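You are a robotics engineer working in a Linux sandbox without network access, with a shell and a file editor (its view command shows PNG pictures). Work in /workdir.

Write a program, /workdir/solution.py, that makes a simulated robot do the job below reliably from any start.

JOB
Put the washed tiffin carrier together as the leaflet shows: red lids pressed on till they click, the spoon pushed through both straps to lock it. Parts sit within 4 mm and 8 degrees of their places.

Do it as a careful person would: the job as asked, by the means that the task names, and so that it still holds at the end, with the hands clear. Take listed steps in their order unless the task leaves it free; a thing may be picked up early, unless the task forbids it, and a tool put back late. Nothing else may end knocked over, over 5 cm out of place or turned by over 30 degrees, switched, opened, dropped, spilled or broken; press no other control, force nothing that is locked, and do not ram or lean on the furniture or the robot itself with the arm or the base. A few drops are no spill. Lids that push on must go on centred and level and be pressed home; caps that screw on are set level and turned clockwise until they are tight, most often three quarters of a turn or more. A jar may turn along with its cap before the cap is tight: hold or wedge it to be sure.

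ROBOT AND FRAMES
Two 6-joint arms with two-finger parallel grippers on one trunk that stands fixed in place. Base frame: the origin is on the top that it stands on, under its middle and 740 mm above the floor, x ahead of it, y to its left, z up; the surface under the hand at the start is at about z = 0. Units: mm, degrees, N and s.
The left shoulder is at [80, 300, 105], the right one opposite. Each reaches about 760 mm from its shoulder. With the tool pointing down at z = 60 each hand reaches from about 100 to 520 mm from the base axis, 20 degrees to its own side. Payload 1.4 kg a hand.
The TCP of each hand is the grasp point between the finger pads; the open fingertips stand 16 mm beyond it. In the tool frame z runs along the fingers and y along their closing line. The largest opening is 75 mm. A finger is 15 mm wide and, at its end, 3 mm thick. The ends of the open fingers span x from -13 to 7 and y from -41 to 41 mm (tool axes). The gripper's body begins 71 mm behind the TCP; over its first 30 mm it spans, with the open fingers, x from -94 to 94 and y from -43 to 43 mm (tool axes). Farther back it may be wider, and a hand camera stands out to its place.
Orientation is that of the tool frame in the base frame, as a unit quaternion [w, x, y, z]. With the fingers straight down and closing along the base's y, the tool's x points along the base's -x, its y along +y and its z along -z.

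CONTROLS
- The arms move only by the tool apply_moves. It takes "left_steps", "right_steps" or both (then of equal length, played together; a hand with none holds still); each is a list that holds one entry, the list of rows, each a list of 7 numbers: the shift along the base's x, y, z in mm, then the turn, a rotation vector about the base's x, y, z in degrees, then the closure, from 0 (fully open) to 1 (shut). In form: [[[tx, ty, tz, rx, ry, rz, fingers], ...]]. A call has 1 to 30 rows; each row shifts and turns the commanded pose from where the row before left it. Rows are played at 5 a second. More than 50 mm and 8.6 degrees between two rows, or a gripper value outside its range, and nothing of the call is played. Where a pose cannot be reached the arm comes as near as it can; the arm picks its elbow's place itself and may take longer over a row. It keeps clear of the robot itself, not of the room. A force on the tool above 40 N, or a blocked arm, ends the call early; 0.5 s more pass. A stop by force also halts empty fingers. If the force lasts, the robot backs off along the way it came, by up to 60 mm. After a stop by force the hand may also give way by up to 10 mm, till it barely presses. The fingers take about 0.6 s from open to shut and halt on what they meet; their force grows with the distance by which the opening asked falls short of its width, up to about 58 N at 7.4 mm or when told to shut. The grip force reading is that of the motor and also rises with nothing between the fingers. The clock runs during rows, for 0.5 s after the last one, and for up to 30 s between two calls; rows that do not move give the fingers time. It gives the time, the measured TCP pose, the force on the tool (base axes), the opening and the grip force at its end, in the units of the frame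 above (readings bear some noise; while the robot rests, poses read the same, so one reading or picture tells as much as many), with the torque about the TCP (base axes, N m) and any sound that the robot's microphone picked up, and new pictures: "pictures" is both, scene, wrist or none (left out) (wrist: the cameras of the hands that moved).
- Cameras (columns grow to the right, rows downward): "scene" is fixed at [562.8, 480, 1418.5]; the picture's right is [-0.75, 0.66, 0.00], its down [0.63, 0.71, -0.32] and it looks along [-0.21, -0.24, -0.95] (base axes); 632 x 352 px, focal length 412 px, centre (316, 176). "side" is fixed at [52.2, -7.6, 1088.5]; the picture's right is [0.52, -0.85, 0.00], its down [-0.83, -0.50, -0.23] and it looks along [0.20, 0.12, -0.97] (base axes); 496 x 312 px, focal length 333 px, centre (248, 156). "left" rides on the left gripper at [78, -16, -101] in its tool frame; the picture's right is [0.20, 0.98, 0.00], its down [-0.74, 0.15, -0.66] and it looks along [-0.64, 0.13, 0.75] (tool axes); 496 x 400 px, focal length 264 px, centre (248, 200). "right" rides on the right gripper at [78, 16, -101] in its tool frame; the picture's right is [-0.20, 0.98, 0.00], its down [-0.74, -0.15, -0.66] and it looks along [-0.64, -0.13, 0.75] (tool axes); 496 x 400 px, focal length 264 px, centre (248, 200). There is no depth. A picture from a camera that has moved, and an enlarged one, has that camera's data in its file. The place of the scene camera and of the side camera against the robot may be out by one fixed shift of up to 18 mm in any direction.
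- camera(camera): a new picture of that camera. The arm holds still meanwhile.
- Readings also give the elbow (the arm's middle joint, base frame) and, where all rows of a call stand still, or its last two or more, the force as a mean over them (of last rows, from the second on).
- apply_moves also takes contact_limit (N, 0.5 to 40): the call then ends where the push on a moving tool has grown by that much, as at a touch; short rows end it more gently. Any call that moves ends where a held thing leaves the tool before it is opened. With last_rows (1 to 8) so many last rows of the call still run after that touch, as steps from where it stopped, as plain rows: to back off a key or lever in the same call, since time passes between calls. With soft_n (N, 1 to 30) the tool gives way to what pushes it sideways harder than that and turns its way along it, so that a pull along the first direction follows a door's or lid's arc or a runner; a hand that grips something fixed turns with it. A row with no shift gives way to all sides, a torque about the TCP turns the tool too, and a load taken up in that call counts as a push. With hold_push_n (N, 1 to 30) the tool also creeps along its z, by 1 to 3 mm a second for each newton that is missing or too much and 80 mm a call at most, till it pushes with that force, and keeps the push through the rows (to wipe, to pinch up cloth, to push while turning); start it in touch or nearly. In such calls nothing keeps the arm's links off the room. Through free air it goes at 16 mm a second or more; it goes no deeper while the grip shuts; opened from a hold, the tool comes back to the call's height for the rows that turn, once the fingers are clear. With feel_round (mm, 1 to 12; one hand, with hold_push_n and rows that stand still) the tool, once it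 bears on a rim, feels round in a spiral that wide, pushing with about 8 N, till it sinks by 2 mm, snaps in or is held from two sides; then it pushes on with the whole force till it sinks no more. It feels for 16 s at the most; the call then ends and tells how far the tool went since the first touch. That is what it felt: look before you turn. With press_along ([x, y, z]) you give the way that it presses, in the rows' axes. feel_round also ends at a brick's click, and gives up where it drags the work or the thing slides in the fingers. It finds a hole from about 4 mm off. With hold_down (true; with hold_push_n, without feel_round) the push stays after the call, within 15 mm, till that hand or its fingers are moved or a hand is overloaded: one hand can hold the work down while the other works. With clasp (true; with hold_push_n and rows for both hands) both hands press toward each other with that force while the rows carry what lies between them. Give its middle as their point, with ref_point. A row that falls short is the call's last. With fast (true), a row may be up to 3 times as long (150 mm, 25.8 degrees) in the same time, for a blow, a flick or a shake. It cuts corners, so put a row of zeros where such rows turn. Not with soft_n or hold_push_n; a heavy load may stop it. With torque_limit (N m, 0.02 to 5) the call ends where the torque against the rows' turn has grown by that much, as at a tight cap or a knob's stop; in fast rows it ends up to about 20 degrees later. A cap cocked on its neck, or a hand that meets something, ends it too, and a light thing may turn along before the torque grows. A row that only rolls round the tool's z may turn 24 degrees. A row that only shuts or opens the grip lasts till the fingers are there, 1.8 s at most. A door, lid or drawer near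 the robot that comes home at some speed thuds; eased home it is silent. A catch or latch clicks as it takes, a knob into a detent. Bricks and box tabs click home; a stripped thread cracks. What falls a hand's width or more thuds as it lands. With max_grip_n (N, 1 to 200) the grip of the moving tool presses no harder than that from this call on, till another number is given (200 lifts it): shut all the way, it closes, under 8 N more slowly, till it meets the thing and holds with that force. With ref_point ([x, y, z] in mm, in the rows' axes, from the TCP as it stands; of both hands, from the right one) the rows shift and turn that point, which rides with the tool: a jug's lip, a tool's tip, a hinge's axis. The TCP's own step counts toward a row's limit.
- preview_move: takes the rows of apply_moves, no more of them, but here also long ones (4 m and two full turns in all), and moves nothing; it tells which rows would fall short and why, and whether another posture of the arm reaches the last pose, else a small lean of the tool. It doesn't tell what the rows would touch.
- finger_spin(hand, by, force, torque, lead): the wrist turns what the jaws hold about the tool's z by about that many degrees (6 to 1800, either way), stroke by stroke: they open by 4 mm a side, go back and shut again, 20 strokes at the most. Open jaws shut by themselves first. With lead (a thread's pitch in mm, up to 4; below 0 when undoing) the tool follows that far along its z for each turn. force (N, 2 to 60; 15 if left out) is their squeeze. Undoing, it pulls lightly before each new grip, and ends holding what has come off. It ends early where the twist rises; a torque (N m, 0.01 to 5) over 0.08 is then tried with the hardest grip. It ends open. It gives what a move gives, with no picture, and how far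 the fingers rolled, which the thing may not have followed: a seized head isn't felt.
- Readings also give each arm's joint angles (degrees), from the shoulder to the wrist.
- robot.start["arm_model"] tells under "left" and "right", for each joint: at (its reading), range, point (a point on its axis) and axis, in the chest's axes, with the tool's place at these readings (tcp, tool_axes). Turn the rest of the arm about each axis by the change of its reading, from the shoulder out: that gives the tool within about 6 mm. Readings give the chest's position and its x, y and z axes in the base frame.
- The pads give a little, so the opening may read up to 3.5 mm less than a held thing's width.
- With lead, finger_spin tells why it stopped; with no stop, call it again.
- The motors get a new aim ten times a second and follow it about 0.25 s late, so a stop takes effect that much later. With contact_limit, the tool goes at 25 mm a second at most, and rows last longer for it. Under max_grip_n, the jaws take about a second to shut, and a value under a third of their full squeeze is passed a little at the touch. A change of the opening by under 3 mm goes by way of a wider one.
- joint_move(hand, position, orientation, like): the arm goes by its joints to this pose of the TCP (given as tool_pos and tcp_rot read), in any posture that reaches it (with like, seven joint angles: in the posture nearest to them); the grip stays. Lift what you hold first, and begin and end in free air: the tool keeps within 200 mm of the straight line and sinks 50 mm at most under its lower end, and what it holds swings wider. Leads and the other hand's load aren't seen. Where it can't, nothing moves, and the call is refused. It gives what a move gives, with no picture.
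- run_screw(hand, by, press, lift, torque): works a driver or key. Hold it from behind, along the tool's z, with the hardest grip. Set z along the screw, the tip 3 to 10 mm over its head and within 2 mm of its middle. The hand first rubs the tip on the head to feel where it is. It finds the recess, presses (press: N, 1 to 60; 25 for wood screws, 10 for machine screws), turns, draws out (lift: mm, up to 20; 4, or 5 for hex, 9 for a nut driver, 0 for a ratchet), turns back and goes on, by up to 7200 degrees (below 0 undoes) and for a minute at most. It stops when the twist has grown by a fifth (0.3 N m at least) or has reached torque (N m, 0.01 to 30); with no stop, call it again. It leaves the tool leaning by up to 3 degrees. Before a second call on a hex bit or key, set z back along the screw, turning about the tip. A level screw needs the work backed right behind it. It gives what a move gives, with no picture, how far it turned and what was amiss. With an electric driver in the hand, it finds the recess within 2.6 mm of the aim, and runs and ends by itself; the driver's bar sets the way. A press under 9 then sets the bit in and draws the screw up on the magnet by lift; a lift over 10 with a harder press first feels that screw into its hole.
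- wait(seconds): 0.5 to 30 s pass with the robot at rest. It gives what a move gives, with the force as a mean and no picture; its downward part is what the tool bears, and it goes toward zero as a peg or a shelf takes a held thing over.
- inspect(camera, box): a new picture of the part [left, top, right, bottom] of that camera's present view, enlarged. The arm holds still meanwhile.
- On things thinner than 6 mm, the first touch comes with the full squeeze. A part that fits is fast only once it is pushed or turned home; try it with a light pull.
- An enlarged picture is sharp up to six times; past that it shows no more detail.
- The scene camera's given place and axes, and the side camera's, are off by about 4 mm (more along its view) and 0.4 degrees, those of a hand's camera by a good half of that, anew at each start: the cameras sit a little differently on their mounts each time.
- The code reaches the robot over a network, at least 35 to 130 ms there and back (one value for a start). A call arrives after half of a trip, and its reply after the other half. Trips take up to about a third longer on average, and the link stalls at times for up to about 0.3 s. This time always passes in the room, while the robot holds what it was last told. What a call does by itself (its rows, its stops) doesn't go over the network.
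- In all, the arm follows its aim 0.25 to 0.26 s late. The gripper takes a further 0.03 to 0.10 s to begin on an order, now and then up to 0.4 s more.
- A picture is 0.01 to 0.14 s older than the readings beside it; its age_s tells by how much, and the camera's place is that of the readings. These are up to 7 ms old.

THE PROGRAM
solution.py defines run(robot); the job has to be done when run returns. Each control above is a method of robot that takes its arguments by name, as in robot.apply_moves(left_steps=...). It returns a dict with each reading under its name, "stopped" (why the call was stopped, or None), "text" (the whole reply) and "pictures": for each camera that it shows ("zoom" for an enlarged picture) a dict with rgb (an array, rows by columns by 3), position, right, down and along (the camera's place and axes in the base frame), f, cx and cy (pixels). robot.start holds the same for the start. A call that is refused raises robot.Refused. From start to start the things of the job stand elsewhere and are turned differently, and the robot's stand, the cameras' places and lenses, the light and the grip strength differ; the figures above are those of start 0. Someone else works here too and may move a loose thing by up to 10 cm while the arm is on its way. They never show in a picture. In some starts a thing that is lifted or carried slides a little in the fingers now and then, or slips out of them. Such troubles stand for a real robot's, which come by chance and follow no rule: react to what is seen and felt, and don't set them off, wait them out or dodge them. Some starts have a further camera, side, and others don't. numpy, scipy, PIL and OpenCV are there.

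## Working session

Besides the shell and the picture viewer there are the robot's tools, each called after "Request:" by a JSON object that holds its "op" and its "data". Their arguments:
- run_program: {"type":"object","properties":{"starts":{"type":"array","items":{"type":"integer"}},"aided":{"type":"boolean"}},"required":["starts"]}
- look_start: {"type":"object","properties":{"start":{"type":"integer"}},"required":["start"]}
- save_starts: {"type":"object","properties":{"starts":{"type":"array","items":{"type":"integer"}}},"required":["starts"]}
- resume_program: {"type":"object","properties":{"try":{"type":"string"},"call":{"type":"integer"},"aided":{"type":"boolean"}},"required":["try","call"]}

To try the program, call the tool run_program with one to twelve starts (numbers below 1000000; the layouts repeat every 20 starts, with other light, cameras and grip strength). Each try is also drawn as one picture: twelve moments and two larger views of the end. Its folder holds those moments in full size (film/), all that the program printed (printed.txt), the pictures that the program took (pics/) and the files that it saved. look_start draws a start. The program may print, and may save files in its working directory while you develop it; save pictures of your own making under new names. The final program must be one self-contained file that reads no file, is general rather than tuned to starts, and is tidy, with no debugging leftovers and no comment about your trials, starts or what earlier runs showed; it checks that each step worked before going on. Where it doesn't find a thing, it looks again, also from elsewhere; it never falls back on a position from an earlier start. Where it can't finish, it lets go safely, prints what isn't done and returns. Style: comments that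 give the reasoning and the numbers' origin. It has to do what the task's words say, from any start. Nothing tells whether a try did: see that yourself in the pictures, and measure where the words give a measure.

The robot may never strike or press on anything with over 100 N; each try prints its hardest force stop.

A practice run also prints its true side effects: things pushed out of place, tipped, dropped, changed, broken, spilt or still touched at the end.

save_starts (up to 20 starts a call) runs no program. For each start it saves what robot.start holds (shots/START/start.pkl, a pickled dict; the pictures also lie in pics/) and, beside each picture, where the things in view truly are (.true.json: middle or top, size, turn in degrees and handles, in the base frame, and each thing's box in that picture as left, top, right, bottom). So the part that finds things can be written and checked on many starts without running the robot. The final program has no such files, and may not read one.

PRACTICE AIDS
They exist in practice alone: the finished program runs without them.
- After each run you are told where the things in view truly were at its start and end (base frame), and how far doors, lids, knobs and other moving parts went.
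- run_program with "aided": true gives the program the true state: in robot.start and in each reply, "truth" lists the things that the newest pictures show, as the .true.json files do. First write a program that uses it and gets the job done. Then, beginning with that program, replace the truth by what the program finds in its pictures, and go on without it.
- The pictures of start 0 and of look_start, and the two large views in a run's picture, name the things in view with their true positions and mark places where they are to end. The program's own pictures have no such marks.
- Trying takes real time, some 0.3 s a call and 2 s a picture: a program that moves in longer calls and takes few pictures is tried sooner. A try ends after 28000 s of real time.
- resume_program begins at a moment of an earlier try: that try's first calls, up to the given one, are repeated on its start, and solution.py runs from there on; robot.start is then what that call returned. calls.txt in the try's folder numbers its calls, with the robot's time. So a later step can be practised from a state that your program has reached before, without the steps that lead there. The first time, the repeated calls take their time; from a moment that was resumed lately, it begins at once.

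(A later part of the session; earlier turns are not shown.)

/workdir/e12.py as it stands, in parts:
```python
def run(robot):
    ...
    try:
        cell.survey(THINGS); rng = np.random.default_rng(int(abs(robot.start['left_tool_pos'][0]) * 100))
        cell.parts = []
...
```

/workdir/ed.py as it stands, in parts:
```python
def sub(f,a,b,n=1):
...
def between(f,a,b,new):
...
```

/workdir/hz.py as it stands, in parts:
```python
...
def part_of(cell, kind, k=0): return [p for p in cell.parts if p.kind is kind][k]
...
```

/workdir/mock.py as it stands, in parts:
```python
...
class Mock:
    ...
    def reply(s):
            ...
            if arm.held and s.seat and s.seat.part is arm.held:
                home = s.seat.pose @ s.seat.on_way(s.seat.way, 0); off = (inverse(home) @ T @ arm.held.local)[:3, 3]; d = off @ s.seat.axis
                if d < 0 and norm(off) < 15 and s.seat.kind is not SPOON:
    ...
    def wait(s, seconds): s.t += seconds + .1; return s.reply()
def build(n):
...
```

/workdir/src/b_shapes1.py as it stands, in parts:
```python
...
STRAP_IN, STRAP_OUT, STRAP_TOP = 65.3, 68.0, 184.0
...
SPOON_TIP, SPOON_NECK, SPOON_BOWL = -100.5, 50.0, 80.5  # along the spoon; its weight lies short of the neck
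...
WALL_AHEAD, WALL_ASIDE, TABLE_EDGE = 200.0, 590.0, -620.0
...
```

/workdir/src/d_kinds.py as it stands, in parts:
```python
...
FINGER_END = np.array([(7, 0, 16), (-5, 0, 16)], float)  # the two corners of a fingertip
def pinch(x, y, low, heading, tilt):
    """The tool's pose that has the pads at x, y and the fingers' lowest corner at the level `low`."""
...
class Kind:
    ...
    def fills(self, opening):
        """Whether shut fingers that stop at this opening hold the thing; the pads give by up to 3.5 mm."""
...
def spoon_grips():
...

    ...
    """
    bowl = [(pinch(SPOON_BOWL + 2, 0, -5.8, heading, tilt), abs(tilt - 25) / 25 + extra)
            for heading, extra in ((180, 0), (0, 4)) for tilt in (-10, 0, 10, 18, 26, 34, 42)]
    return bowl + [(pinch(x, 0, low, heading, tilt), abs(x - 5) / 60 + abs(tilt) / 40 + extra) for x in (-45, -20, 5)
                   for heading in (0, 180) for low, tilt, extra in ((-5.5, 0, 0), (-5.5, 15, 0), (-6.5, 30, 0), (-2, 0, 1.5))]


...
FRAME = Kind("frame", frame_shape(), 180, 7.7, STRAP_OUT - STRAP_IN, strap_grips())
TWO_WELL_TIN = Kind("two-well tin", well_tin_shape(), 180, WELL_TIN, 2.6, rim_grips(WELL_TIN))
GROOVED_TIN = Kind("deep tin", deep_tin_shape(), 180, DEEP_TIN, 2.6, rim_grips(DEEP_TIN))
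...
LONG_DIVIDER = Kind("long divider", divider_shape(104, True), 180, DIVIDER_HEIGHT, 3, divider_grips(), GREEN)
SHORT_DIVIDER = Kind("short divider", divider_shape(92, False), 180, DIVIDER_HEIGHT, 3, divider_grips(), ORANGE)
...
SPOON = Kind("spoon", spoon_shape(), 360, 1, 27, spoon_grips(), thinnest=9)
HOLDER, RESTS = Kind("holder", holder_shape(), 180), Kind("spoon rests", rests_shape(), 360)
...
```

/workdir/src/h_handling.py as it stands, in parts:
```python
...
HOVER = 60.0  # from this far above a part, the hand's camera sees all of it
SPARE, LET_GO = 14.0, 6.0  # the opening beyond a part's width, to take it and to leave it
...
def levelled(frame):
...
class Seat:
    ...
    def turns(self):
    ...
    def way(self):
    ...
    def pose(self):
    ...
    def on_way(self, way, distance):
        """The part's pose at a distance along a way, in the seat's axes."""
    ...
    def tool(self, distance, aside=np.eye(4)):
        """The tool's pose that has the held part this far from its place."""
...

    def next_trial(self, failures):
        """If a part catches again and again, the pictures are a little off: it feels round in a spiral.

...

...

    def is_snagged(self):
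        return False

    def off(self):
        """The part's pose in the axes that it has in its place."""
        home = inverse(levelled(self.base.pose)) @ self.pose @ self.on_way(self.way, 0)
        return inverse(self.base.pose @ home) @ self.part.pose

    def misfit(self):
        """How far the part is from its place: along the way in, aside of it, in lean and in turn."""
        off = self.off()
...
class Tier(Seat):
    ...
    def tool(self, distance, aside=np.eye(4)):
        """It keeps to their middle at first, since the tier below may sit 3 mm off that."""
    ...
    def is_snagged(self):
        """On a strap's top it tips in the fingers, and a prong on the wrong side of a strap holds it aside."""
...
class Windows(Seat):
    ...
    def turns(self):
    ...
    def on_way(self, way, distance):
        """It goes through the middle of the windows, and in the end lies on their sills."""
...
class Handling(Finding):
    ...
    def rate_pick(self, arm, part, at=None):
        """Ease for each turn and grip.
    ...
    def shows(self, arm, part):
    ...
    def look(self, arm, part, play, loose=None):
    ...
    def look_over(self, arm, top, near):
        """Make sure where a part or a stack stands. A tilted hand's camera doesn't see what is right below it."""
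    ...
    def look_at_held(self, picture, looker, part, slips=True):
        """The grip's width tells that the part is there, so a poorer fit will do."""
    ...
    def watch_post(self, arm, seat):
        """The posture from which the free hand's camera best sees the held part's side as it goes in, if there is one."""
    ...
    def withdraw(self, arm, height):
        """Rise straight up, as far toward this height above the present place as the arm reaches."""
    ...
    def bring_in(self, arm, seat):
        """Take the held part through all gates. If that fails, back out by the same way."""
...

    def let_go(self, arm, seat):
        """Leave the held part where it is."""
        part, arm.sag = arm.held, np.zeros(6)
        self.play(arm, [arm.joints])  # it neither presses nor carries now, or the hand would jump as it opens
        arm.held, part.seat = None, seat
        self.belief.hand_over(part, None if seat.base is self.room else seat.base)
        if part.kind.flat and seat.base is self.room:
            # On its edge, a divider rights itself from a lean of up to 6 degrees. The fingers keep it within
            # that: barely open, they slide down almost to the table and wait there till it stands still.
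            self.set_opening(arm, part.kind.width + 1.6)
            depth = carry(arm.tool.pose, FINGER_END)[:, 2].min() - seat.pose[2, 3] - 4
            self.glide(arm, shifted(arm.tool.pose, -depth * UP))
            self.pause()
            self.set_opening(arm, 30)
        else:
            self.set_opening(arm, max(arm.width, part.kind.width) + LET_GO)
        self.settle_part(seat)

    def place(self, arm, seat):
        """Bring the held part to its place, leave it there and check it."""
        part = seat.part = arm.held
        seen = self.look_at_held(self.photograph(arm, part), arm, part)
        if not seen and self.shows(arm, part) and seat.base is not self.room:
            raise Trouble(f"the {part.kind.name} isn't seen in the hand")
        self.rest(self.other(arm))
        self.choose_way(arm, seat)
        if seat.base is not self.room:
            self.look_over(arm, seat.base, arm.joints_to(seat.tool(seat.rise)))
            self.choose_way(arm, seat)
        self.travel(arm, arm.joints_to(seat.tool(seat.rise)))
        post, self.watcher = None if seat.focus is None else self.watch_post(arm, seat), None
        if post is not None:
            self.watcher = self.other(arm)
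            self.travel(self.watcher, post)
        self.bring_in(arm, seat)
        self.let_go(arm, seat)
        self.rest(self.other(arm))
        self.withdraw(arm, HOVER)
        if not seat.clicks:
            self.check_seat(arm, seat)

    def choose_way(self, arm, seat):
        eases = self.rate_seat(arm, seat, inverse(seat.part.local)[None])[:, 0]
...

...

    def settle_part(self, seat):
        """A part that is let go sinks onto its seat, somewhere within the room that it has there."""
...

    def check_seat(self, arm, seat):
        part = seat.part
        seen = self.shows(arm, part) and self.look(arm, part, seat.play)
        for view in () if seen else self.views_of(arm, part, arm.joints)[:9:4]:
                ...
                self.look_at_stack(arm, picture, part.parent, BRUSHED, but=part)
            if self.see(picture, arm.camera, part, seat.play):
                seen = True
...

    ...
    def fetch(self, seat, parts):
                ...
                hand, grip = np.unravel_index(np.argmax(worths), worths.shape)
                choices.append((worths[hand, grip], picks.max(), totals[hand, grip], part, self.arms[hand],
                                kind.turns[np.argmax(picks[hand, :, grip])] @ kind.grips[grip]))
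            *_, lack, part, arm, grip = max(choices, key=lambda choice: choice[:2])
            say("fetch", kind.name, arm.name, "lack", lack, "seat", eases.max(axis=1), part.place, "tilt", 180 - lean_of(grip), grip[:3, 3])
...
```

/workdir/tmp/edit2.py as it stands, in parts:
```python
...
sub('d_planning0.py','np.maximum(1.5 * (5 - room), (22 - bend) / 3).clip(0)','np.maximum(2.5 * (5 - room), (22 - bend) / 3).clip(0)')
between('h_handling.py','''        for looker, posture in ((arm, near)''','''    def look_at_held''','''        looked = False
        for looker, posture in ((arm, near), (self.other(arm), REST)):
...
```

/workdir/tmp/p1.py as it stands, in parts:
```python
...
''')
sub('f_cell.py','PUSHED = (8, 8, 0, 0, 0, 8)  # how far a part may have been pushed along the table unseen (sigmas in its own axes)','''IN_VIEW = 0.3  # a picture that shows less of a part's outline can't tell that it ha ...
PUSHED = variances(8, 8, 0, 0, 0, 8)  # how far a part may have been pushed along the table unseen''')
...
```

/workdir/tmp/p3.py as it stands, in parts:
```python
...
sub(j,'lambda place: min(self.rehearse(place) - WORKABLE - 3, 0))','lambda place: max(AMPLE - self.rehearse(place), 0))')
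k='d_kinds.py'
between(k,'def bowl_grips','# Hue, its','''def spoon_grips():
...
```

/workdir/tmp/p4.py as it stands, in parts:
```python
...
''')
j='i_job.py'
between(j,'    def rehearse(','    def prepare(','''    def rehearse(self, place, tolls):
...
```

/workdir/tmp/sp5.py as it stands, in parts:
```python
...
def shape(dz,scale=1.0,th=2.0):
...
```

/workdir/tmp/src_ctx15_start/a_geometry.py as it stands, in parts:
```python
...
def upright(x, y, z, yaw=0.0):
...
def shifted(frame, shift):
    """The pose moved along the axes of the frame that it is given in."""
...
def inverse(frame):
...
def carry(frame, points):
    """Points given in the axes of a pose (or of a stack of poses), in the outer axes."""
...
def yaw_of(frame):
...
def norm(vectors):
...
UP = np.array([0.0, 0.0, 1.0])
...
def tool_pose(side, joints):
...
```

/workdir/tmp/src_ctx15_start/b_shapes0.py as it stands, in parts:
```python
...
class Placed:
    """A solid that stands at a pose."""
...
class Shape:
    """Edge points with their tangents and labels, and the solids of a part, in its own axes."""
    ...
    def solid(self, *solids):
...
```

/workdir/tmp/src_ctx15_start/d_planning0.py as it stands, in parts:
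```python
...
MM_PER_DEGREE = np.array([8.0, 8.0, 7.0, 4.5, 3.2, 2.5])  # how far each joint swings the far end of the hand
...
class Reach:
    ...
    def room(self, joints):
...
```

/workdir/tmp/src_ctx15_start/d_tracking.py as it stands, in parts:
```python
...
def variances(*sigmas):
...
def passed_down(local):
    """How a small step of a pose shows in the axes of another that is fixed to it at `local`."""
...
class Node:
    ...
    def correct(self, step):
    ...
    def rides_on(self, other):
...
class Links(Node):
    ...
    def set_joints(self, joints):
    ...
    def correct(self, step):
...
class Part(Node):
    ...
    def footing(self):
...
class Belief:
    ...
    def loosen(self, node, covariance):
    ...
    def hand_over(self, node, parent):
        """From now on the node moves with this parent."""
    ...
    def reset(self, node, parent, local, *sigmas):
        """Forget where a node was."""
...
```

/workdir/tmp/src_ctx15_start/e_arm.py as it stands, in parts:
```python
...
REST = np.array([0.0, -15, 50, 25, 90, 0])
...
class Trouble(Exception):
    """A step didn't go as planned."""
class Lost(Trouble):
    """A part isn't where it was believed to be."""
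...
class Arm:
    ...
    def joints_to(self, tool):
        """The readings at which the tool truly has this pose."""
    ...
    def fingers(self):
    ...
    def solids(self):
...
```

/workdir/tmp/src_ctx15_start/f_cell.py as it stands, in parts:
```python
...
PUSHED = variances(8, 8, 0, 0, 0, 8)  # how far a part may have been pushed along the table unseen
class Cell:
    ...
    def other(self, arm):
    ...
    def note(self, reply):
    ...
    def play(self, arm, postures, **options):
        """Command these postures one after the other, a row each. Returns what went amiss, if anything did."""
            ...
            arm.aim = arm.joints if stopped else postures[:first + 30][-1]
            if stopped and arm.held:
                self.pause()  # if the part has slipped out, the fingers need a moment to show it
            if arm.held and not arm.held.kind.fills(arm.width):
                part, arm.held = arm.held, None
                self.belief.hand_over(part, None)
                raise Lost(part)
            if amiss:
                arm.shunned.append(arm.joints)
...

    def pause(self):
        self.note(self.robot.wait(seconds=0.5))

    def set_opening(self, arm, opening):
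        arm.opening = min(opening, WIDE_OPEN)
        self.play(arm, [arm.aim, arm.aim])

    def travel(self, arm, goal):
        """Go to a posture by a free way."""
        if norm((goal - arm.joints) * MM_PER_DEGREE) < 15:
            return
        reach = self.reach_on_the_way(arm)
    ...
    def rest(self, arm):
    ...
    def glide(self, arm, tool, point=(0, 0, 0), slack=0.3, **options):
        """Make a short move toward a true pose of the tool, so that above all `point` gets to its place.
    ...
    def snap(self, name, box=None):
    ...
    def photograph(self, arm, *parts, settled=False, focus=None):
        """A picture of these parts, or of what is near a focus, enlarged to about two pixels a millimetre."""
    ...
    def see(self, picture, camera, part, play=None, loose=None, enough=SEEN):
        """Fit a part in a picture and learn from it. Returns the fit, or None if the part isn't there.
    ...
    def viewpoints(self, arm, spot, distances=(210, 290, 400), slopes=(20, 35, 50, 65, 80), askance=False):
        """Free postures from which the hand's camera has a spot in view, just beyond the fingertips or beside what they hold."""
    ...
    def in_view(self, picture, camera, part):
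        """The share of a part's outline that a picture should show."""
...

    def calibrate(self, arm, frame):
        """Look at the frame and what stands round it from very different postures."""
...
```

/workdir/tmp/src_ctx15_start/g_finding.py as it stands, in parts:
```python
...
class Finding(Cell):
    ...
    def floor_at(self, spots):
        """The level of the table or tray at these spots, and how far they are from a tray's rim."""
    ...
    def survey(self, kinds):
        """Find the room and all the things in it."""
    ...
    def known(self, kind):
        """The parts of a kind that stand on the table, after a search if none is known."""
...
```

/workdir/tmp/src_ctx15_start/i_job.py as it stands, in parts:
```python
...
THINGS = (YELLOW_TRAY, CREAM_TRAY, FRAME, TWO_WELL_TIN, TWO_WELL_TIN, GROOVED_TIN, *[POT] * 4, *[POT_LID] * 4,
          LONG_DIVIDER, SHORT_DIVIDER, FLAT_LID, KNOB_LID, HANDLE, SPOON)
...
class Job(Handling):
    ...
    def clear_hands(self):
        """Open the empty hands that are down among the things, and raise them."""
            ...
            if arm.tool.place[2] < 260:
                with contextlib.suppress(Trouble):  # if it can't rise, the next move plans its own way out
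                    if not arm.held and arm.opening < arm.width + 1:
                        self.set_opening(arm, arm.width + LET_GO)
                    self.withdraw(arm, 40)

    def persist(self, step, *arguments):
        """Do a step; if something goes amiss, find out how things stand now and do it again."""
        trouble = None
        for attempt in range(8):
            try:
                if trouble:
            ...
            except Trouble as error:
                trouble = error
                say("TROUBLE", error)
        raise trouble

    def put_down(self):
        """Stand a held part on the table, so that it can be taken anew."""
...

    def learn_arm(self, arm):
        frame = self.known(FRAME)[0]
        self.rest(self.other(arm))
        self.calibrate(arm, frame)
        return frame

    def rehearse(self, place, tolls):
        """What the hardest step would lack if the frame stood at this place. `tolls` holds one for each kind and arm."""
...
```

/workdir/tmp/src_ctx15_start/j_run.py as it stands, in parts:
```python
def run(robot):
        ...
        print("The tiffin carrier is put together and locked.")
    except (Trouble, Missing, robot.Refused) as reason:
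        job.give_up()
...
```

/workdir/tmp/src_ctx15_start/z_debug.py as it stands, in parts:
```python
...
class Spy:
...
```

```bash
cd /workdir && free -m && cat > tmp/moved.py <<'E'
import glob,re,numpy as np
for f in sorted(glob.glob('runs/03[023]_start*/log.txt')):
    last=None; out=[]
    for l in open(f):
        m=re.match(r'\[(\d+) (\d+)s\] (.*)',l)
        if not m: continue
        n,t,s=int(m[1]),int(m[2]),m[3]
        if s.startswith('fetch'):
            last=np.array(re.findall(r'-?[\d.]+',s.split('[')[2])[:2],float)
        if s.startswith('TROUBLE') and "isn't where" in s: lost=(n,s[12:-20],last)
        if s.startswith('found') and n>40:
            p=np.array(re.findall(r'-?[\d.]+',s.split('[')[1])[:2],float)
            try: out.append(f"{n}:{s[6:].split(' [')[0]} {p} d={np.linalg.norm(p-lost[2]):.0f}")
            except Exception: out.append(f"{n}:{s[6:].split(' [')[0]} {p}")
    print(f[5:16], '; '.join(out[:4]))
E
python3 tmp/moved.py; sed -n 120,231p src/c_vision.py
```

```text
               total        used        free      shared  buff/cache   available
Mem:            3984         354        3645          13         216        3630
Swap:              0           0           0
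030_start60 
030_start61 59:red lid [168. 124.]; 243:red lid [368.  16.] d=38; 262:pot [72. 88.] d=267
030_start62 427:long divider [178.  93.] d=29; 447:long divider [137.  90.] d=42; 461:long divider [139.  90.] d=2; 481:long divider [141.  92.] d=3
030_start63 690:two-well tin [290. 438.] d=53
030_start64 128:pot [ 532. -439.] d=93; 926:pot [  24. -173.] d=0; 1126:pot [  24. -173.] d=0; 1327:pot [  24. -173.] d=0
030_start65 
030_start66 674:long divider [156. 107.] d=37; 694:long divider [137. 108.] d=19; 711:long divider [79. 71.] d=69; 722:long divider [82. 71.] d=3
030_start67 
030_start68 1001:red lid [402. 180.] d=100
030_start69 56:red lid [ 197. -533.] d=704; 361:deep tin [392. 161.] d=22
032_start70 
032_start71 
032_start72 
032_start73 
032_start74 1185:knobbed lid [452. 493.] d=5
032_start75 
032_start76 
032_start77 
032_start78 965:red lid [ 487. -234.] d=54
032_start79 
033_start80 51:short divider [ 452. -175.] d=114
033_start81 1086:knobbed lid [451. 492.] d=2; 1118:knobbed lid [451. 492.] d=1; 1151:knobbed lid [453. 492.] d=3
033_start82 
033_start83 
033_start84 280:red lid [ 273. -288.] d=57
033_start85 48:short divider [ 448. -181.] d=169; 995:short divider [349. -18.] d=26; 1006:short divider [351. -18.] d=2; 1017:short divider [351. -18.] d=0
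033_start86 247:red lid [ 287. -126.] d=78
033_start87 1129:spoon [202. -61.] d=1
033_start88 
033_start89 61:spoon [ 185. -245.] d=377
        """Across each point: the offsets (pixels) of the picture's edges and how clear they are."""
        offsets = np.arange(-reach, reach + 0.25, 0.5)
        spots = self.pixels[:, None] + offsets[None, :, None] * self.normals[:, None]
        nx, ny = self.normals[:, None, :1], self.normals[:, None, 1:]
        along = np.stack([-self.normals[:, 1], self.normals[:, 0]], axis=1)[:, None]
        dx, dy = (sum(picture.sample(slope, spots + k * along) for k in (-1.5, 0, 1.5)) / 3
                  for slope in picture.slopes)
        across, sideways = norm(dx * nx + dy * ny), norm(dy * nx - dx * ny)
        before, here, after = across[:, :-2], across[:, 1:-1], across[:, 2:]
        peak = (here > before) & (here >= after) & (here > 2 * sideways[:, 1:-1]) & (here > 1.6)
        vertex = 0.25 * (before - after) / np.minimum(before - 2 * here + after, -1e-6)
        return offsets[1:-1] + np.clip(vertex, -0.5, 0.5), peak * here ** 2 / (here ** 2 + 16)


class Fit:
    """A shape's pose in a camera's axes, how sure it is, and how much of the outline backs it."""

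    def __init__(self, in_camera, information, matched, labels):
        self.in_camera, self.information = in_camera, information
        self.matched, self.labels = matched, labels
        self.count = len(matched)
        self.support, self.likeness = float(matched.mean()), balanced(matched, labels)


def search_pose(picture, shape, guess, covariance, blockers, size):
    """The few poses within the uncertainty of a guess whose outlines lie best on the edges.

    A swarm of poses is drawn from the uncertainty and scored on blurred edge maps; the best
    breed the next, narrower swarm, which is scored on sharper maps.
    """
    outline = Outline(picture, shape, guess, blockers)
    if outline.count < 12:
        return []
    chosen = np.linspace(0, outline.count - 1, min(outline.count, 140)).astype(int)
    points, bins = outline.points[chosen].astype(np.float32), direction_bins(outline.normals[chosen])
    values, vectors = np.linalg.eigh(covariance)
    root = vectors * np.sqrt(np.maximum(values, 1e-12))
    effect = outline.across[chosen] @ root  # pixels across the edges for each sigma
    gains, ways = np.linalg.eigh(effect.T @ effect / len(chosen))
    gains = np.sqrt(np.maximum(gains, 1e-9))
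    rng = np.random.default_rng(0)

    def scores(swarm, reach):
        steps = swarm @ root.T
        frames = np.zeros((len(swarm), 4, 4), np.float32)
        frames[:, :3, :3], frames[:, :3, 3], frames[:, 3, 3] = rotation(steps[:, 3:]), steps[:, :3], 1
        pixels = np.rint(picture.pixels(carry(guess @ frames, points))).astype(int)
        gaps = picture.gaps[bins, np.clip(pixels[..., 1], 0, picture.height - 1), np.clip(pixels[..., 0], 0, picture.width - 1)]
        return nearness(reach)[gaps].mean(axis=1) - 0.004 * (swarm ** 2).sum(axis=1)

    def best_apart(swarm, score, spacing, count):
        spots, picked = swarm @ ways * gains, []
        score = score.copy()
        while len(picked) < count and np.isfinite(score).any():
            picked.append(int(np.argmax(score)))
            score[norm(spots - spots[picked[-1]]) < spacing] = -np.inf
        return swarm[picked]

    reaches = [r for r in (10, 5, 2.5) if r < gains.max() / 1.5] + [1.2]
    swarm = rng.normal(size=(size, 6)) * 1.3
    swarm[0] = 0
    for reach in reaches:
        for share in (1.0, 0.5):
            parents = best_apart(swarm, scores(swarm, reach), share * reach, size // 180)
            spread = np.minimum(0.6 * share * reach / gains, 0.7)
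            swarm = np.repeat(parents, 50, axis=0)
            swarm += (rng.normal(size=swarm.shape) * spread) @ ways.T * (np.arange(len(swarm)) % 50 > 0)[:, None]
    return [nudged(guess, root @ best) for best in best_apart(swarm, scores(swarm, 1.2), 1.5, 1 + size // 1000)]


def refine_pose(picture, shape, start, guess, covariance, blockers=()):
    """Least squares on the distances between outline and edges; far or faint edges count less.

    Blur makes dark things look smaller and bright ones larger. So a seventh unknown lets the
    outline swell by a fraction of a pixel, lest that be taken for a change of distance.
    """
    prior = np.pad(np.linalg.inv(covariance), (0, 1))
    prior[6, 6] = 1 / 0.35 ** 2
    current, fit = start, None
    for sigma in (2.0, 1.2, 0.8):
        outline = Outline(picture, shape, current, blockers)
        if outline.count < 12:
            return None
        spokes = outline.pixels - outline.pixels.mean(axis=0)
        across = np.column_stack([outline.across, (outline.normals * spokes).sum(axis=1) / norm(spokes).mean()])
        offsets, clarity = outline.edges_nearby(picture, 3 * sigma + 1)
        away, step = np.append(step_between(guess, current), 0), np.zeros(7)
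        for _ in range(4):
            misfit = offsets - (across @ step)[:, None]
            likely = clarity * np.exp(-0.5 * (misfit / sigma) ** 2)
            likely /= likely.sum(axis=1, keepdims=True) + 0.12
            # Neighbouring points share their errors: some 30 of them are independent, each to 0.5 pixel.
            weight = min(1.0, 30 / outline.count) / 0.5 ** 2
            information = weight * (across.T * likely.sum(axis=1)) @ across
            pull = weight * across.T @ (likely * offsets).sum(axis=1)
            step = np.linalg.solve(information + prior, pull - prior @ away)
        current = nudged(current, step[:6])
        misfit = offsets - (across @ step)[:, None]
        matched = np.minimum((clarity * np.exp(-0.5 * (misfit / 1.0) ** 2)).max(axis=1) / 0.6, 1)
        swell = information[:6, 6]
        information = information[:6, :6] - np.outer(swell, swell) / (information[6, 6] + prior[6, 6])
        fit = Fit(current, information, matched, outline.labels)
    fit.surprise = float(step_between(guess, current) @ prior[:6, :6] @ step_between(guess, current))
    fit.score = fit.support - 0.004 * fit.surprise
    return fit


def fit_pose(picture, shape, guess, covariance, blockers=(), size=3000):
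    """The best fit of a shape near a guess of its pose in the camera's axes, or None."""
    starts = search_pose(picture, shape, guess, covariance, blockers, size)
    fits = [refine_pose(picture, shape, start, guess, covariance, blockers) for start in starts]
    return max((fit for fit in fits if fit), key=lambda fit: fit.score, default=None)
```

```bash
cd /workdir && cp -r src tmp/src_ctx16_start && cat > tmp/t1.py <<'E'
from mock import *
cell,m=build(3)
fr=part_of(cell,FRAME); print(fr.place)
for a in cell.arms: a.links.set_joints(REST)
for xy in [(222,152),(215,150),(230,150),(200,200),(160,130),(350,150),(300,0),(420,150),(250,0),(200,0)]:
    fr.local=upright(*xy,0,2)
    print(xy,[[len(cell.viewpoints(a,carry(fr.pose,(0,0,60)),d,askance=k)) for d,k in (((270,350,430),False),((270,350,430),True),((200,270,350,430),True))] for a in cell.arms])
E
cp tmp/t1.py t1.py; python3 t1.py; rm t1.py; grep -h "found frame" runs/03*/log.txt | awk '{print $5,$6,$7,$8,$9}' | tr '\n' ';'
```

```text
[229. 152.   0.]
(222, 152) [[0, 6, 9], [15, 46, 54]]
(215, 150) [[0, 5, 7], [16, 46, 54]]
(230, 150) [[1, 7, 10], [14, 45, 54]]
(200, 200) [[0, 0, 2], [18, 48, 57]]
(160, 130) [[0, 3, 4], [14, 42, 48]]
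(350, 150) [[10, 38, 45], [21, 59, 67]]
(300, 0) [[15, 53, 63], [9, 36, 45]]
(420, 150) [[16, 56, 63], [20, 59, 66]]
(250, 0) [[14, 45, 55], [9, 30, 36]]
(200, 0) [[12, 38, 48], [6, 24, 28]]
[346. 162. 0.] 90 0.77;[353. 162. -0.] 90 0.74;[345. 157. -0.] 90 0.81;[225. 161. -0.] 3 0.79;[303. 4. -0.] 90 0.79;[312. 152. -0.] 175 0.74;[339. 148. -0.] 90 0.74;[278. 8. 0.] 85 0.63;[315. 135. -0.] 89 0.69;[313. -4. 0.] 90 0.69;[354. 152. -0.] 90 0.79;[345. 157. 0.] 89 0.67;[396. 138. -0.] 0 0.79;[337. 146. -0.] 90 0.82;[323. 150. 0.] 87 0.73;[345. 162. -0.] 90 0.78;[303. -11. -0.] 91 0.74;[295. 8. 0.] 90 0.72;[358. 148. -0.] 90 0.76;[295. 11. 0.] 90 0.8;[351. 147. 0.] 89 0.66;[349. 149. -0.] 90 0.72;[354. 146. 0.] 90 0.75;[222. 152. -0.] 2 0.75;[305. 12. 0.] 90 0.8;[312. 155. -0.] 175 0.73;[359. 150. -0.] 89 0.76;[286. 10. 0.] 91 0.62;[315. 136. 0.] 89 0.7;[303. -8. -0.] 90 0.67;
```

```bash
cd /workdir && grep -n "def spoon_shape" -A32 src/b_shapes1.py; grep -n "SPOON_\|WINDOW_\|STRAP_\|SHAFT" src/b_shapes1.py | head -12; cat ed.py build.sh e9.py mkres.sh; sed -n 1,95p src/d_tracking.py | grep -n "class Part" -A40
```

```text
118:def spoon_shape():
119-    """The spoon's x runs along the middle of its shaft, from the tip to the bowl."""
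120-    shape, edge = Shape(), [(SPOON_TIP, 0), (SPOON_TIP, 2), (-96.5, 4.5), (15, 4.5), (61, 3)]
121-    for side, face in itertools.product(BOTH, BOTH):
122-        shape.line(*[(x, side * y, face * SHAFT / 2) for x, y in edge], label="shaft")
123-    shape.solid(Hull([(x, side * y, face * SHAFT / 2) for x, y in edge for side in BOTH for face in BOTH], -0.15))
124-    angles = np.linspace(0, 2 * np.pi, 37)
125-    ring = np.column_stack([19.6 * np.cos(angles), 13.25 * np.sin(angles), 0 * angles])
126-    shape.line(*(ring + (SPOON_BOWL, 0, 3.1)), label="bowl").oval((SPOON_BOWL, 0, 0.6), (20.3, 13.3, 3.6), "bowl")
127-    levels = [size * ring[::2] + (SPOON_BOWL, 0, z) for size, z in ((0.98, 2.8), (0.96, -0.3), (0.5, -2.3))]
128-    return shape.solid(Hull(np.vstack(levels)))
129-
130-
131-def finger_shape(side):
132-    """One finger, with y = 0 at its pad: a flat fin that is straight on the camera's side."""
133-    sections = [(16, -5, 3), (-14, -34, 8), (-37, -62, 17.5), (-44, -94, 20.5), (-56, -94, 25.5), (-72, -94, 25.5)]
134-    rings = [corners((7, far), (0, side * thickness), [z]) for z, far, thickness in sections]
135-    return Shape(*[Hull(np.vstack(rings[a:b])) for a, b in ((0, 2), (1, 3), (2, 6))])
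136-
137-
138-def finger_edges(opening, side):
139-    """What a hand's own camera sees of its fingers; the two differ a little at their roots."""
140-    shape = Shape()
141-    outer = {-1: [(6, 25.3, -55.9), (6.1, 25.2, -64)], 1: [(5.6, 23.6, -50.8), (4.6, 24.6, -71)]}
142-    inner = [(5, 0, 12.9), (-5.1, 0, 12.8), (-20, 0.2, -4), (-36.7, 1.4, -22), (-49.4, 2.3, -36)]
143-    for finger in BOTH:
144-        for edge in ([(6, 0, 12.9), (6, 2.7, 12.9), (6.2, 7.5, -14.1)] + outer[finger], inner):
145-            shape.line(*[(x, side * finger * (opening / 2 + y), z) for x, y, z in edge], label="finger")
146-    return shape
147-
148-
149-def camera_mount(side):
150-    """The hand camera's pose in the tool's axes, as the robot's description gives it."""
8:STRAP_IN, STRAP_OUT, STRAP_TOP = 65.3, 68.0, 184.0
9:WINDOW_LOW, WINDOW_HIGH = 167.0, 173.0
16:TRAY_FLOOR, TRAY_RIM, SPOON_REST = 4.0, 10.0, 10.5
23:        xs = (end * STRAP_IN, end * STRAP_OUT)
25:            shape.line((x, -10, 4), (x, -10, 176), (x, -5, STRAP_TOP), (x, 5, STRAP_TOP), (x, 10, 176), (x, 10, 4),
27:            shape.line(*[(x, y, z) for y, z in ((-6, WINDOW_LOW), (6, WINDOW_LOW), (6, WINDOW_HIGH),
28:                                                (-6, WINDOW_HIGH), (-6, WINDOW_LOW))], label="window", spacing=1.5)
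30:            shape.line((end * 60, side * 10, 4), (end * STRAP_OUT, side * 10, 4), label="foot", spacing=1.5)
31:        shape.box(xs, (-10, 10), (0, WINDOW_LOW)).box(xs, (-10, -6), (166, 174)).box(xs, (6, 10), (166, 174))
32:        tip = np.vstack([corners(xs, (-10, 10), (WINDOW_HIGH, 176)), corners(xs, (-5, 5), [STRAP_TOP])])
114:SPOON_TIP, SPOON_NECK, SPOON_BOWL = -100.5, 50.0, 80.5  # along the spoon; its weight lies short of the neck
115:SHAFT = 2.0  # its thickness
def sub(f,a,b,n=1):
    f='/workdir/src/'+f; s=open(f).read(); assert s.count(a)>=1,(f,a); open(f,'w').write(s.replace(a,b) if n==0 else s.replace(a,b,n))
def between(f,a,b,new):
    f='/workdir/src/'+f; s=open(f).read(); i=s.index(a); j=s.index(b,i+1) if b else len(s); open(f,'w').write(s[:i]+new+s[j:])
#!/bin/bash
# build.sh [experiment.py] : development build; build.sh final : the final program
cd /workdir
if [ "$1" = final ]; then cat src/[a-y]_*.py > solution.py; else cat src/[a-z]_*.py $1 > solution.py; fi
python3 -m py_compile solution.py && wc -l solution.py
_run = run
def run(robot):
    try: _run(Spy(robot))
    except Exception: say(traceback.format_exc()); print(traceback.format_exc()[-300:])
#!/bin/bash
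# mkres.sh RUN CALL ['code'] : build solution.py that does a full run, or resumes from that saved state when time_s > 1
cat > /workdir/er.py <<EOF
def run(robot):
    try:
        if robot.start['time_s'] > 1:
            cell, frame = resumed(robot, '$1', $2); cell.pause(); ${3:-cell.assemble(frame)}
        else:
            cell = Job(Spy(robot)); cell.assemble(cell.prepare())
        print('DONE')
    except Exception: say(traceback.format_exc()); print(traceback.format_exc()[-200:]); cell.give_up()
EOF
/workdir/build.sh er.py
75:class Part(Node):
76-    def __init__(self, kind, parent, local):
77-        super().__init__(parent, local)
78-        self.kind, self.shape = kind, kind.shape
79-        self.confirmed = False  # whether a hand's camera has seen it from close by
80-        self.seat = None  # where it was last left
81-
82-    @property
83-    def solid(self):
84-        return Placed(self.shape, self.pose)
85-
86-    @property
87-    def lineage(self):
88-        """The part, and one after the other the parts that it stands on."""
89-        return [self] + (self.parent.lineage if isinstance(self.parent, Part) else [])
90-
91-    @property
92-    def footing(self):
93-        return self.lineage[-1]
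94-
95-
```

```bash
cd /workdir && cat > tmp/edit1.py <<'E'
from ed import *
# slips are noticed at every pause too
sub('f_cell.py','''            if stopped and arm.held:
                self.pause()  # if the part has slipped out, the fingers need a moment to show it
            if arm.held and not arm.held.kind.fills(arm.width):
                part, arm.held = arm.held, None
                self.belief.hand_over(part, None)
                raise Lost(part)
''','''            if stopped and arm.held:
                self.pause()  # if the part has slipped out, the fingers need a moment to show it
            self.check_holds()
''')
sub('f_cell.py','''    def pause(self):
        self.note(self.robot.wait(seconds=0.5))
''','''    def pause(self):
        self.note(self.robot.wait(seconds=0.5))
        self.check_holds()

    def check_holds(self):
        for arm in self.arms:
            if arm.held and not arm.held.kind.fills(arm.width):
                part, arm.held = arm.held, None
                self.belief.hand_over(part, None)
                raise Lost(part)
''')
between('f_cell.py','    def calibrate(self, arm, frame):',None,'''    def calibrate(self, arm, marks):
        """Look from very different postures at the first of these parts that allows it, and at what stands round it."""
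        choices = [(mark, self.viewpoints(arm, carry(mark.pose, (0, 0, 60)), (270, 350, 430))) for mark in marks]
        mark, views = max(choices, key=lambda choice: min(len(choice[1]), 8))
        if not len(views):
            raise Trouble(f"the {arm.name} hand gets no view of the things")
        taken = [views[np.argmin(norm((views - np.median(views, axis=0)) * MM_PER_DEGREE))]]
        # Should the part have been moved since the survey, that mustn't be taken for an error of the cameras.
        self.belief.loosen(mark, variances(20, 20, 0, 0, 0, 10))
        sightings = 0
        for attempt in range(7):
            self.travel(arm, taken[-1])
            self.pause()
            picture = self.snap(arm.name)
            if self.see(picture, arm.camera, mark, PUSHED):
                sightings += 1
                for part in self.parts if sightings > 1 else ():
                    near = part.kind.radius and norm(part.place - arm.camera.place) < 450
                    if part is not mark and near and self.in_view(picture, arm.camera, part) > 0.7:
                        self.see(picture, arm.camera, part, PUSHED, enough=0.7)
            if sightings == 4 or attempt - sightings >= 2:
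                break
            taken.append(views[np.argmax(norm(views[:, None] - taken).min(axis=1))])
        if sightings < 2:
            raise Lost(mark)
''')
between('i_job.py','    def learn_arm(self, arm):','    def rehearse','''    def learn_arm(self, arm):
        marks = self.known(FRAME) + [part for part in self.parts if part.kind in (TWO_WELL_TIN, GROOVED_TIN)]
        self.rest(self.other(arm))
        self.calibrate(arm, marks)

''')
sub('i_job.py','''                with contextlib.suppress(Trouble):  # if it can't rise, the next move plans its own way out
                    if not arm.held and arm.opening < arm.width + 1:
                        self.set_opening(arm, arm.width + LET_GO)
                    self.withdraw(arm, 40)
''','''                try:
                    if not arm.held and arm.opening < arm.width + 1:
                        self.set_opening(arm, arm.width + LET_GO)
                    self.withdraw(arm, 40)
                except Lost:
                    raise
                except Trouble:
                    pass  # if it can't rise, the next move plans its own way out
''')
sub('i_job.py','for attempt in range(8):','for attempt in range(12):')
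sub('i_job.py','''                trouble = error
                say("TROUBLE", error)
''','''                trouble = error
                print(f"Amiss: {error}.")
                say("TROUBLE", error)
''')
sub('j_run.py','except (Trouble, Missing, robot.Refused) as reason:','except Exception as reason:  # whatever it is, the hands must not be left among the things')
sub('d_kinds.py','''    bowl = [(pinch(SPOON_BOWL + 2, 0, -5.8, heading, tilt), abs(tilt - 25) / 25 + extra)
            for heading, extra in ((180, 0), (0, 4)) for tilt in (-10, 0, 10, 18, 26, 34, 42)]
''','''    bowl = [(pinch(SPOON_BOWL + 2, 0, low, heading, tilt), abs(tilt - 25) / 25 + extra)
            for heading, low, extra in ((180, -8, 0), (180, -5.8, 1.5), (0, -5.8, 4)) for tilt in (-10, 0, 10, 18, 26, 34, 42)]
''')
# letting go
between('h_handling.py','    def let_go(self, arm, seat):','    def choose_way','''    def let_go(self, arm, seat):
        """Leave the seat's part where it is, and take the hands away."""
        part, arm.sag = seat.part, np.zeros(6)
        self.play(arm, [arm.joints])  # it neither presses nor carries now, or the hand would jump as it opens
        self.belief.hand_over(part, None if seat.base is self.room else seat.base)
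        distance = 0.0 if arm.held else seat.stays_at()
        arm.held, part.seat = None, seat
        if part.kind.flat and seat.base is self.room:
            # On its edge, a divider rights itself only from a lean of 5 degrees. So the fingers slide down
            # on it and pinch it upright once more just above the table, where they can't flick it over.
            self.set_opening(arm, part.kind.width + 1.6)
            depth = carry(arm.tool.pose, FINGER_END)[:, 2].min() - seat.pose[2, 3] - 4
            self.glide(arm, shifted(arm.tool.pose, -depth * UP))
            self.set_opening(arm, 0)
            self.set_opening(arm, 30)
        else:
            self.set_opening(arm, max(arm.width, part.kind.width) + LET_GO)
        # The part sinks onto its seat, somewhere within the room that it has there.
        home = seat.pose @ seat.on_way(seat.way, distance)
        if part.parent is not None:
            home = inverse(levelled(part.parent.pose)) @ home
        self.belief.reset(part, part.parent, home, seat.room / 2, seat.room / 2, 0.4, 0.3, 0.3, 1.0)
        self.rest(self.other(arm))
        self.withdraw(arm, HOVER)

    def place(self, arm, seat):
        """Bring the held part to its place, leave it there and check it."""
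        part = seat.part = arm.held
        seen = self.look_at_held(self.photograph(arm, part), arm, part)
        if not seen and self.shows(arm, part) and seat.base is not self.room:
            raise Trouble(f"the {part.kind.name} isn't seen in the hand")
        self.rest(self.other(arm))
        self.choose_way(arm, seat)
        if seat.base is not self.room:
            self.look_over(arm, seat.base, arm.joints_to(seat.tool(seat.rise)))
            self.choose_way(arm, seat)
        self.travel(arm, arm.joints_to(seat.tool(seat.rise)))
        post, self.watcher = None if seat.focus is None else self.watch_post(arm, seat), None
        if post is not None:
            self.watcher = self.other(arm)
            self.travel(self.watcher, post)
        try:
            self.bring_in(arm, seat)
        except Lost:
            if arm.held or seat.base is self.room:
                raise
        slipped = not arm.held  # right over its place, so it may well have stayed there
        self.let_go(arm, seat)
        if slipped or not seat.clicks:
            self.check_seat(arm, seat, seat.play_after_slip() if slipped else seat.play)
        if slipped and seat.clicks:
            raise Trouble(f"the {part.kind.name} slipped out before it had clicked")

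''')
between('h_handling.py','    def settle_part(self, seat):','    def check_seat','')
sub('h_handling.py','def check_seat(self, arm, seat):','def check_seat(self, arm, seat, play):')
sub('h_handling.py','self.look(arm, part, seat.play)','self.look(arm, part, play)')
sub('h_handling.py','self.see(picture, arm.camera, part, seat.play)','self.see(picture, arm.camera, part, play)')
sub('h_handling.py','''    def is_snagged(self):
        return False
''','''    def is_snagged(self):
        return False

    def stays_at(self):
        """How far from its place a part stays that has just slipped out of the fingers."""
        return 0.0

    def play_after_slip(self):
        return self.play
''')
sub('h_handling.py','''    def next_trial(self, failures):
        """The tip feels round''','''    def stays_at(self):
        return self.misfit()[0]

    def play_after_slip(self):
        """It swings about the window that it is in."""
        from_window = passed_down(pose((self.HOME + self.stays_at() - STRAP_OUT, 0, 0)))
        return from_window @ variances(4, 1, 1, 6, 3, 10) @ from_window.T

    def next_trial(self, failures):
        """The tip feels round''')
# next to the stack first
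sub('h_handling.py','''                choices.append((worths[hand, grip], picks.max(), totals[hand, grip], part, self.arms[hand],''',
'''                # What stands next to the stack goes first, since the stack will soon be in the hand's way.
                urgent = np.isfinite(picks.max()) and norm(part.place - seat.base.footing.place) < 135
                choices.append((urgent, worths[hand, grip], picks.max(), totals[hand, grip], part, self.arms[hand],''')
sub('h_handling.py','key=lambda choice: choice[:2])','key=lambda choice: choice[:3])')
E
PYTHONPATH=. python3 tmp/edit1.py; grep -n "def passed_down" -A10 src/a_geometry.py; sed -n 1,74p src/d_tracking.py
```

```text
# ======================================================================================
# Where things are: a tree of poses, with one Kalman filter for all their errors
#
# The arms' readings are off by several degrees, and the cameras sit loosely on their mounts.
# These errors stay put, so each picture of a part also teaches the filter about the arm.
# ======================================================================================


def variances(*sigmas):
    return np.diag(np.square(np.array(sigmas, float)))


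def passed_down(local):
    """How a small step of a pose shows in the axes of another that is fixed to it at `local`."""
    turn, result = local[:3, :3].T, np.zeros((6, 6))
    result[:3, :3] = result[3:, 3:] = turn
    result[:3, 3:] = turn @ np.radians(np.cross(np.eye(3), local[:3, 3])).T
    return result


class Node:
    """A pose relative to a parent (None: the base frame). Its error is a step in its own axes."""

    def __init__(self, parent, local):
        self.parent, self.local, self.slot = parent, local, None

    @property
    def pose(self):
        return self.local if self.parent is None else self.parent.pose @ self.local

    @property
    def place(self):
        return self.pose[:3, 3]

    def own_sway(self):
        return np.eye(6)

    def correct(self, step):
        self.local = nudged(self.local, step)

    def rides_on(self, other):
        return self is other or (self.parent is not None and self.parent.rides_on(other))


class Links(Node):
    """The tool's pose from the joints. The errors: six joint offsets, and the arm's shift and tilt on its foot."""

    def __init__(self, side, joints):
        self.parent, self.slot, self.side = None, None, side
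        self.home, self.errors = joints, np.zeros(11)
        self.set_joints(joints)

    def set_joints(self, joints):
        self.joints = joints
        trials = self.errors + np.vstack([np.zeros(11), 0.01 * np.eye(11)])
        mounts = np.tile(np.eye(4), (len(trials), 1, 1))
        mounts[:, :3, :3] = rotation(np.pad(trials[:, 9:], ((0, 0), (0, 1))))
        # The readings are truest where the hand starts, so the shift counts from there.
        homes = mounts @ tool_pose(self.side, self.home + trials[:, :6])
        mounts = shifted(mounts, trials[:, 6:9] + tool_pose(self.side, self.home)[:3, 3] - homes[:, :3, 3])
        tools = mounts @ tool_pose(self.side, joints + trials[:, :6])
        self.offsets, self.mount, self.local = self.errors[:6], mounts[0], tools[0]
        steps = inverse(tools[0]) @ tools[1:]
        self._sway = np.hstack([steps[:, :3, 3], rotation_vector(steps)]).T / 0.01

    def own_sway(self):
        return self._sway

    def correct(self, step):
        self.errors = self.errors + step
        self.set_joints(self.joints)
```

```bash
cd /workdir && python3 - <<'E'
s=open('mock.py').read()
s=s.replace("off = (inverse(home) @ T @ arm.held.local)[:3, 3]","off = (inverse(home) @ arm.links.mount @ tool_pose(arm.side, s.q[a] + arm.links.offsets) @ arm.tool.local @ arm.held.local)[:3, 3]")
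open('mock.py','w').write(s)
E
cat > fuzz.py <<'E'
# python3 fuzz.py seeds... : mock with arm errors and parts moved by up to 10 cm
from mock import *
import traceback
def free(cell, part, T):
    others = Shape(*cell.stand, cell.room.solid if False else Placed(cell.room.shape.solids[0], cell.room.pose), *[o.solid for o in cell.parts if not o.rides_on(part)])
    pts = carry(T, part.shape.points[::4]); pts[:, 2] = np.maximum(pts[:, 2], 8)
    if others.distance(pts).min() < 8 or cell.room.solid.distance(pts + 20 * UP).min() < 12: return False
    lv, rim = cell.floor_at(pts)
    return np.ptp(lv) == 0 and rim.min() > 3 and (inverse(cell.room.pose) @ T)[0, 3] > TABLE_EDGE + 60
def shove(cell, part, rng):
    for _ in range(40):
        d, a = rng.uniform(35, 100), rng.uniform(0, 6.283)
        xy = part.place[:2] + d * np.array([np.cos(a), np.sin(a)])
        T = upright(*xy, cell.floor_at(np.array((*xy, 0.)))[0], yaw_of(part.pose) + rng.normal() * 10)
        if free(cell, part, T): print('   shove', part.kind.name, part.place.round(), '->', T[:3, 3].round()); part.local = T; return True
V = int(os.environ.get('V', 0)); hz.save_state = lambda c: None
def quiet(*a):
    t = ' '.join(str(round(x, 1) if isinstance(x, float) else x) for x in a)
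    if t.startswith(('TROUBLE', 'move frame')) or V and (V > 1 or not t.startswith(('    glide', '   truth', '   width'))): print('  ', t[:170])
hz.say = quiet; hz.print = lambda *a: None
for seed in map(int, sys.argv[1:]):
    rng = np.random.default_rng(seed); t = time.process_time(); STATE['n'] = 0; cell, m = build(seed % 20)
    for a in cell.arms: a.links.correct(rng.normal(size=11) * np.array([0.5, 0.5, 0.5, 3, 1.4, 2.2, 3, 3, 3, 0.5, 0.5]))
    movable = [p for p in cell.parts if p.kind not in (HOLDER, RESTS, LONG_DIVIDER, SHORT_DIVIDER, SPOON)]
    victims = [movable[k] for k in rng.choice(len(movable), int(os.environ.get('N', 3)), replace=False)]
    plain = cell.pick
    for p in [p for p in victims if p.kind is FRAME]: shove(cell, p, rng); victims.remove(p)
    def pick(arm, part, grip):
        if part in victims:
            victims.remove(part)
            if shove(cell, part, rng): raise Lost(part)
        return plain(arm, part, grip)
    cell.pick = pick
    for p in cell.parts: p.confirmed = True
    try: cell.assemble(cell.prepare()); r = 'DONE'
    except (Trouble, Missing) as e: r = f'FAILED {e}'
    except Exception: r = 'CRASH ' + traceback.format_exc()[-600:]
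    print('SEED', seed, r, 'calls', STATE['n'], 'cpu', round(time.process_time() - t), flush=True)
E
export OMP_NUM_THREADS=1 OPENBLAS_NUM_THREADS=1; (python3 mock.py 3 6 > tmp/m1.txt 2>&1 &) ; python3 fuzz.py 107 105 > tmp/m2.txt 2>&1; sleep 5; cat tmp/m1.txt tmp/m2.txt
```

```text
   watch 20 0.5
   watch 2 -0.1
   watch 16 0.4
   watch 2 -0.2
   watch 12 0.4
   watch 2 0.1
   watch 2 0.1
   watch 25 0.2
   watch 15 0.4
   watch 3 1.1
   watch 26 0.4
   watch 2 0.1
   watch 22 0.4
   watch 2 0.1
   watch 17 0.4
   watch 2 -0.2
   watch 10 0.2
   watch 2 0.1
   watch 24 0.4
   watch 26 0.4
   watch 3 1.3
   watch 24 0.4
   watch 16 0.4
   watch 5 1.1
   watch 25 0.4
   watch 2 0.1
   watch 22 0.4
   watch 2 0.1
   watch 25 0.4
   watch 3 -0.1
   watch 12 0.2
   watch 30 0.5
   watch 32 1.3
   move frame left 0.3 [230. 160.   0.] 30.0 13
   move long divider right 0.0 [330. -80.   4.] 0.0 0
   watch 17 0.6
   watch 4 0.0
   move pot right 0.0 [350.   0.   4.] 0.0 0
   watch 38 1.1
3 DONE calls 854 pics 196 robot s 1117 cpu 36
   watch 51 0.4
   watch 43 0.2
   watch 14 0.8
   move long divider right 0.0 [330. -80.   4.] 0.0 0
   watch 63 0.6
   move short divider right 0.0 [330. -80.   4.] 0.0 0
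   watch 48 0.4
   move red lid right 0.0 [350. -40.   4.] 0.0 0
   move red lid right 0.0 [350. -40.   4.] 0.0 0
   move handle right 0.0 [370. -60.   4.] 0.0 0
   watch 44 1.3
6 DONE calls 910 pics 212 robot s 1140 cpu 28
   shove deep tin [400. 180.   4.] -> [339. 204.   4.]
   TROUBLE the deep tin isn't where it was
   REFIND deep tin
   shove pot [ 569. -273.    0.] -> [ 544. -318.    0.]
   TROUBLE the pot isn't where it was
   REFIND pot
   shove knobbed lid [400. 340.   4.] -> [350. 348.   4.]
   TROUBLE the knobbed lid isn't where it was
   REFIND knobbed lid
SEED 107 DONE calls 826 cpu 28
   shove frame [304. 150.   0.] -> [235. 130.   0.]
   move frame left 0.3 [290. 140.   0.] 60.0 2
   shove red lid [161.  53.   0.] -> [151.  -9.   0.]
   TROUBLE the red lid isn't where it was
   REFIND red lid
   shove red lid [442.  97.   0.] -> [467. 129.   0.]
   TROUBLE the red lid isn't where it was
   REFIND red lid
SEED 105 DONE calls 976 cpu 34
```

```bash
cd /workdir && cat > e10.py <<'E'
def run(robot):
    cell = Job(Spy(robot)); cell.survey(THINGS); rng = np.random.default_rng(int(robot.start['left_tool_pos'][0] * 10))
    for arm in cell.arms: cell.persist(cell.learn_arm, arm)
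    parts = [cell.known(k)[0] for k in (LONG_DIVIDER, SHORT_DIVIDER)]; good = 0
    for k in range(18):
        if not parts: break
        part = parts[k * len(parts) // 18]; arm = cell.arms[1]
        try:
            picks = np.minimum(cell.rate_pick(arm, part), 6) - part.kind.costs + 2 * rng.random((2, len(part.kind.grips)))
            t, g = np.unravel_index(np.argmax(picks), picks.shape)
            cell.pick(arm, part, part.kind.turns[t] @ part.kind.grips[g])
            cell.put_down(); good += 1
        except Trouble as e:
            say('TROUBLE', e); print(k, e); cell.clear_hands(); parts.remove(part)
            if arm.held: break
    print('cycles', good)
E
./build.sh e10.py; export OMP_NUM_THREADS=1 OPENBLAS_NUM_THREADS=1; nohup nice python3 fuzz.py $(seq 120 159) > tmp/f1.txt 2>&1 &
```

```text
2914 solution.py
```

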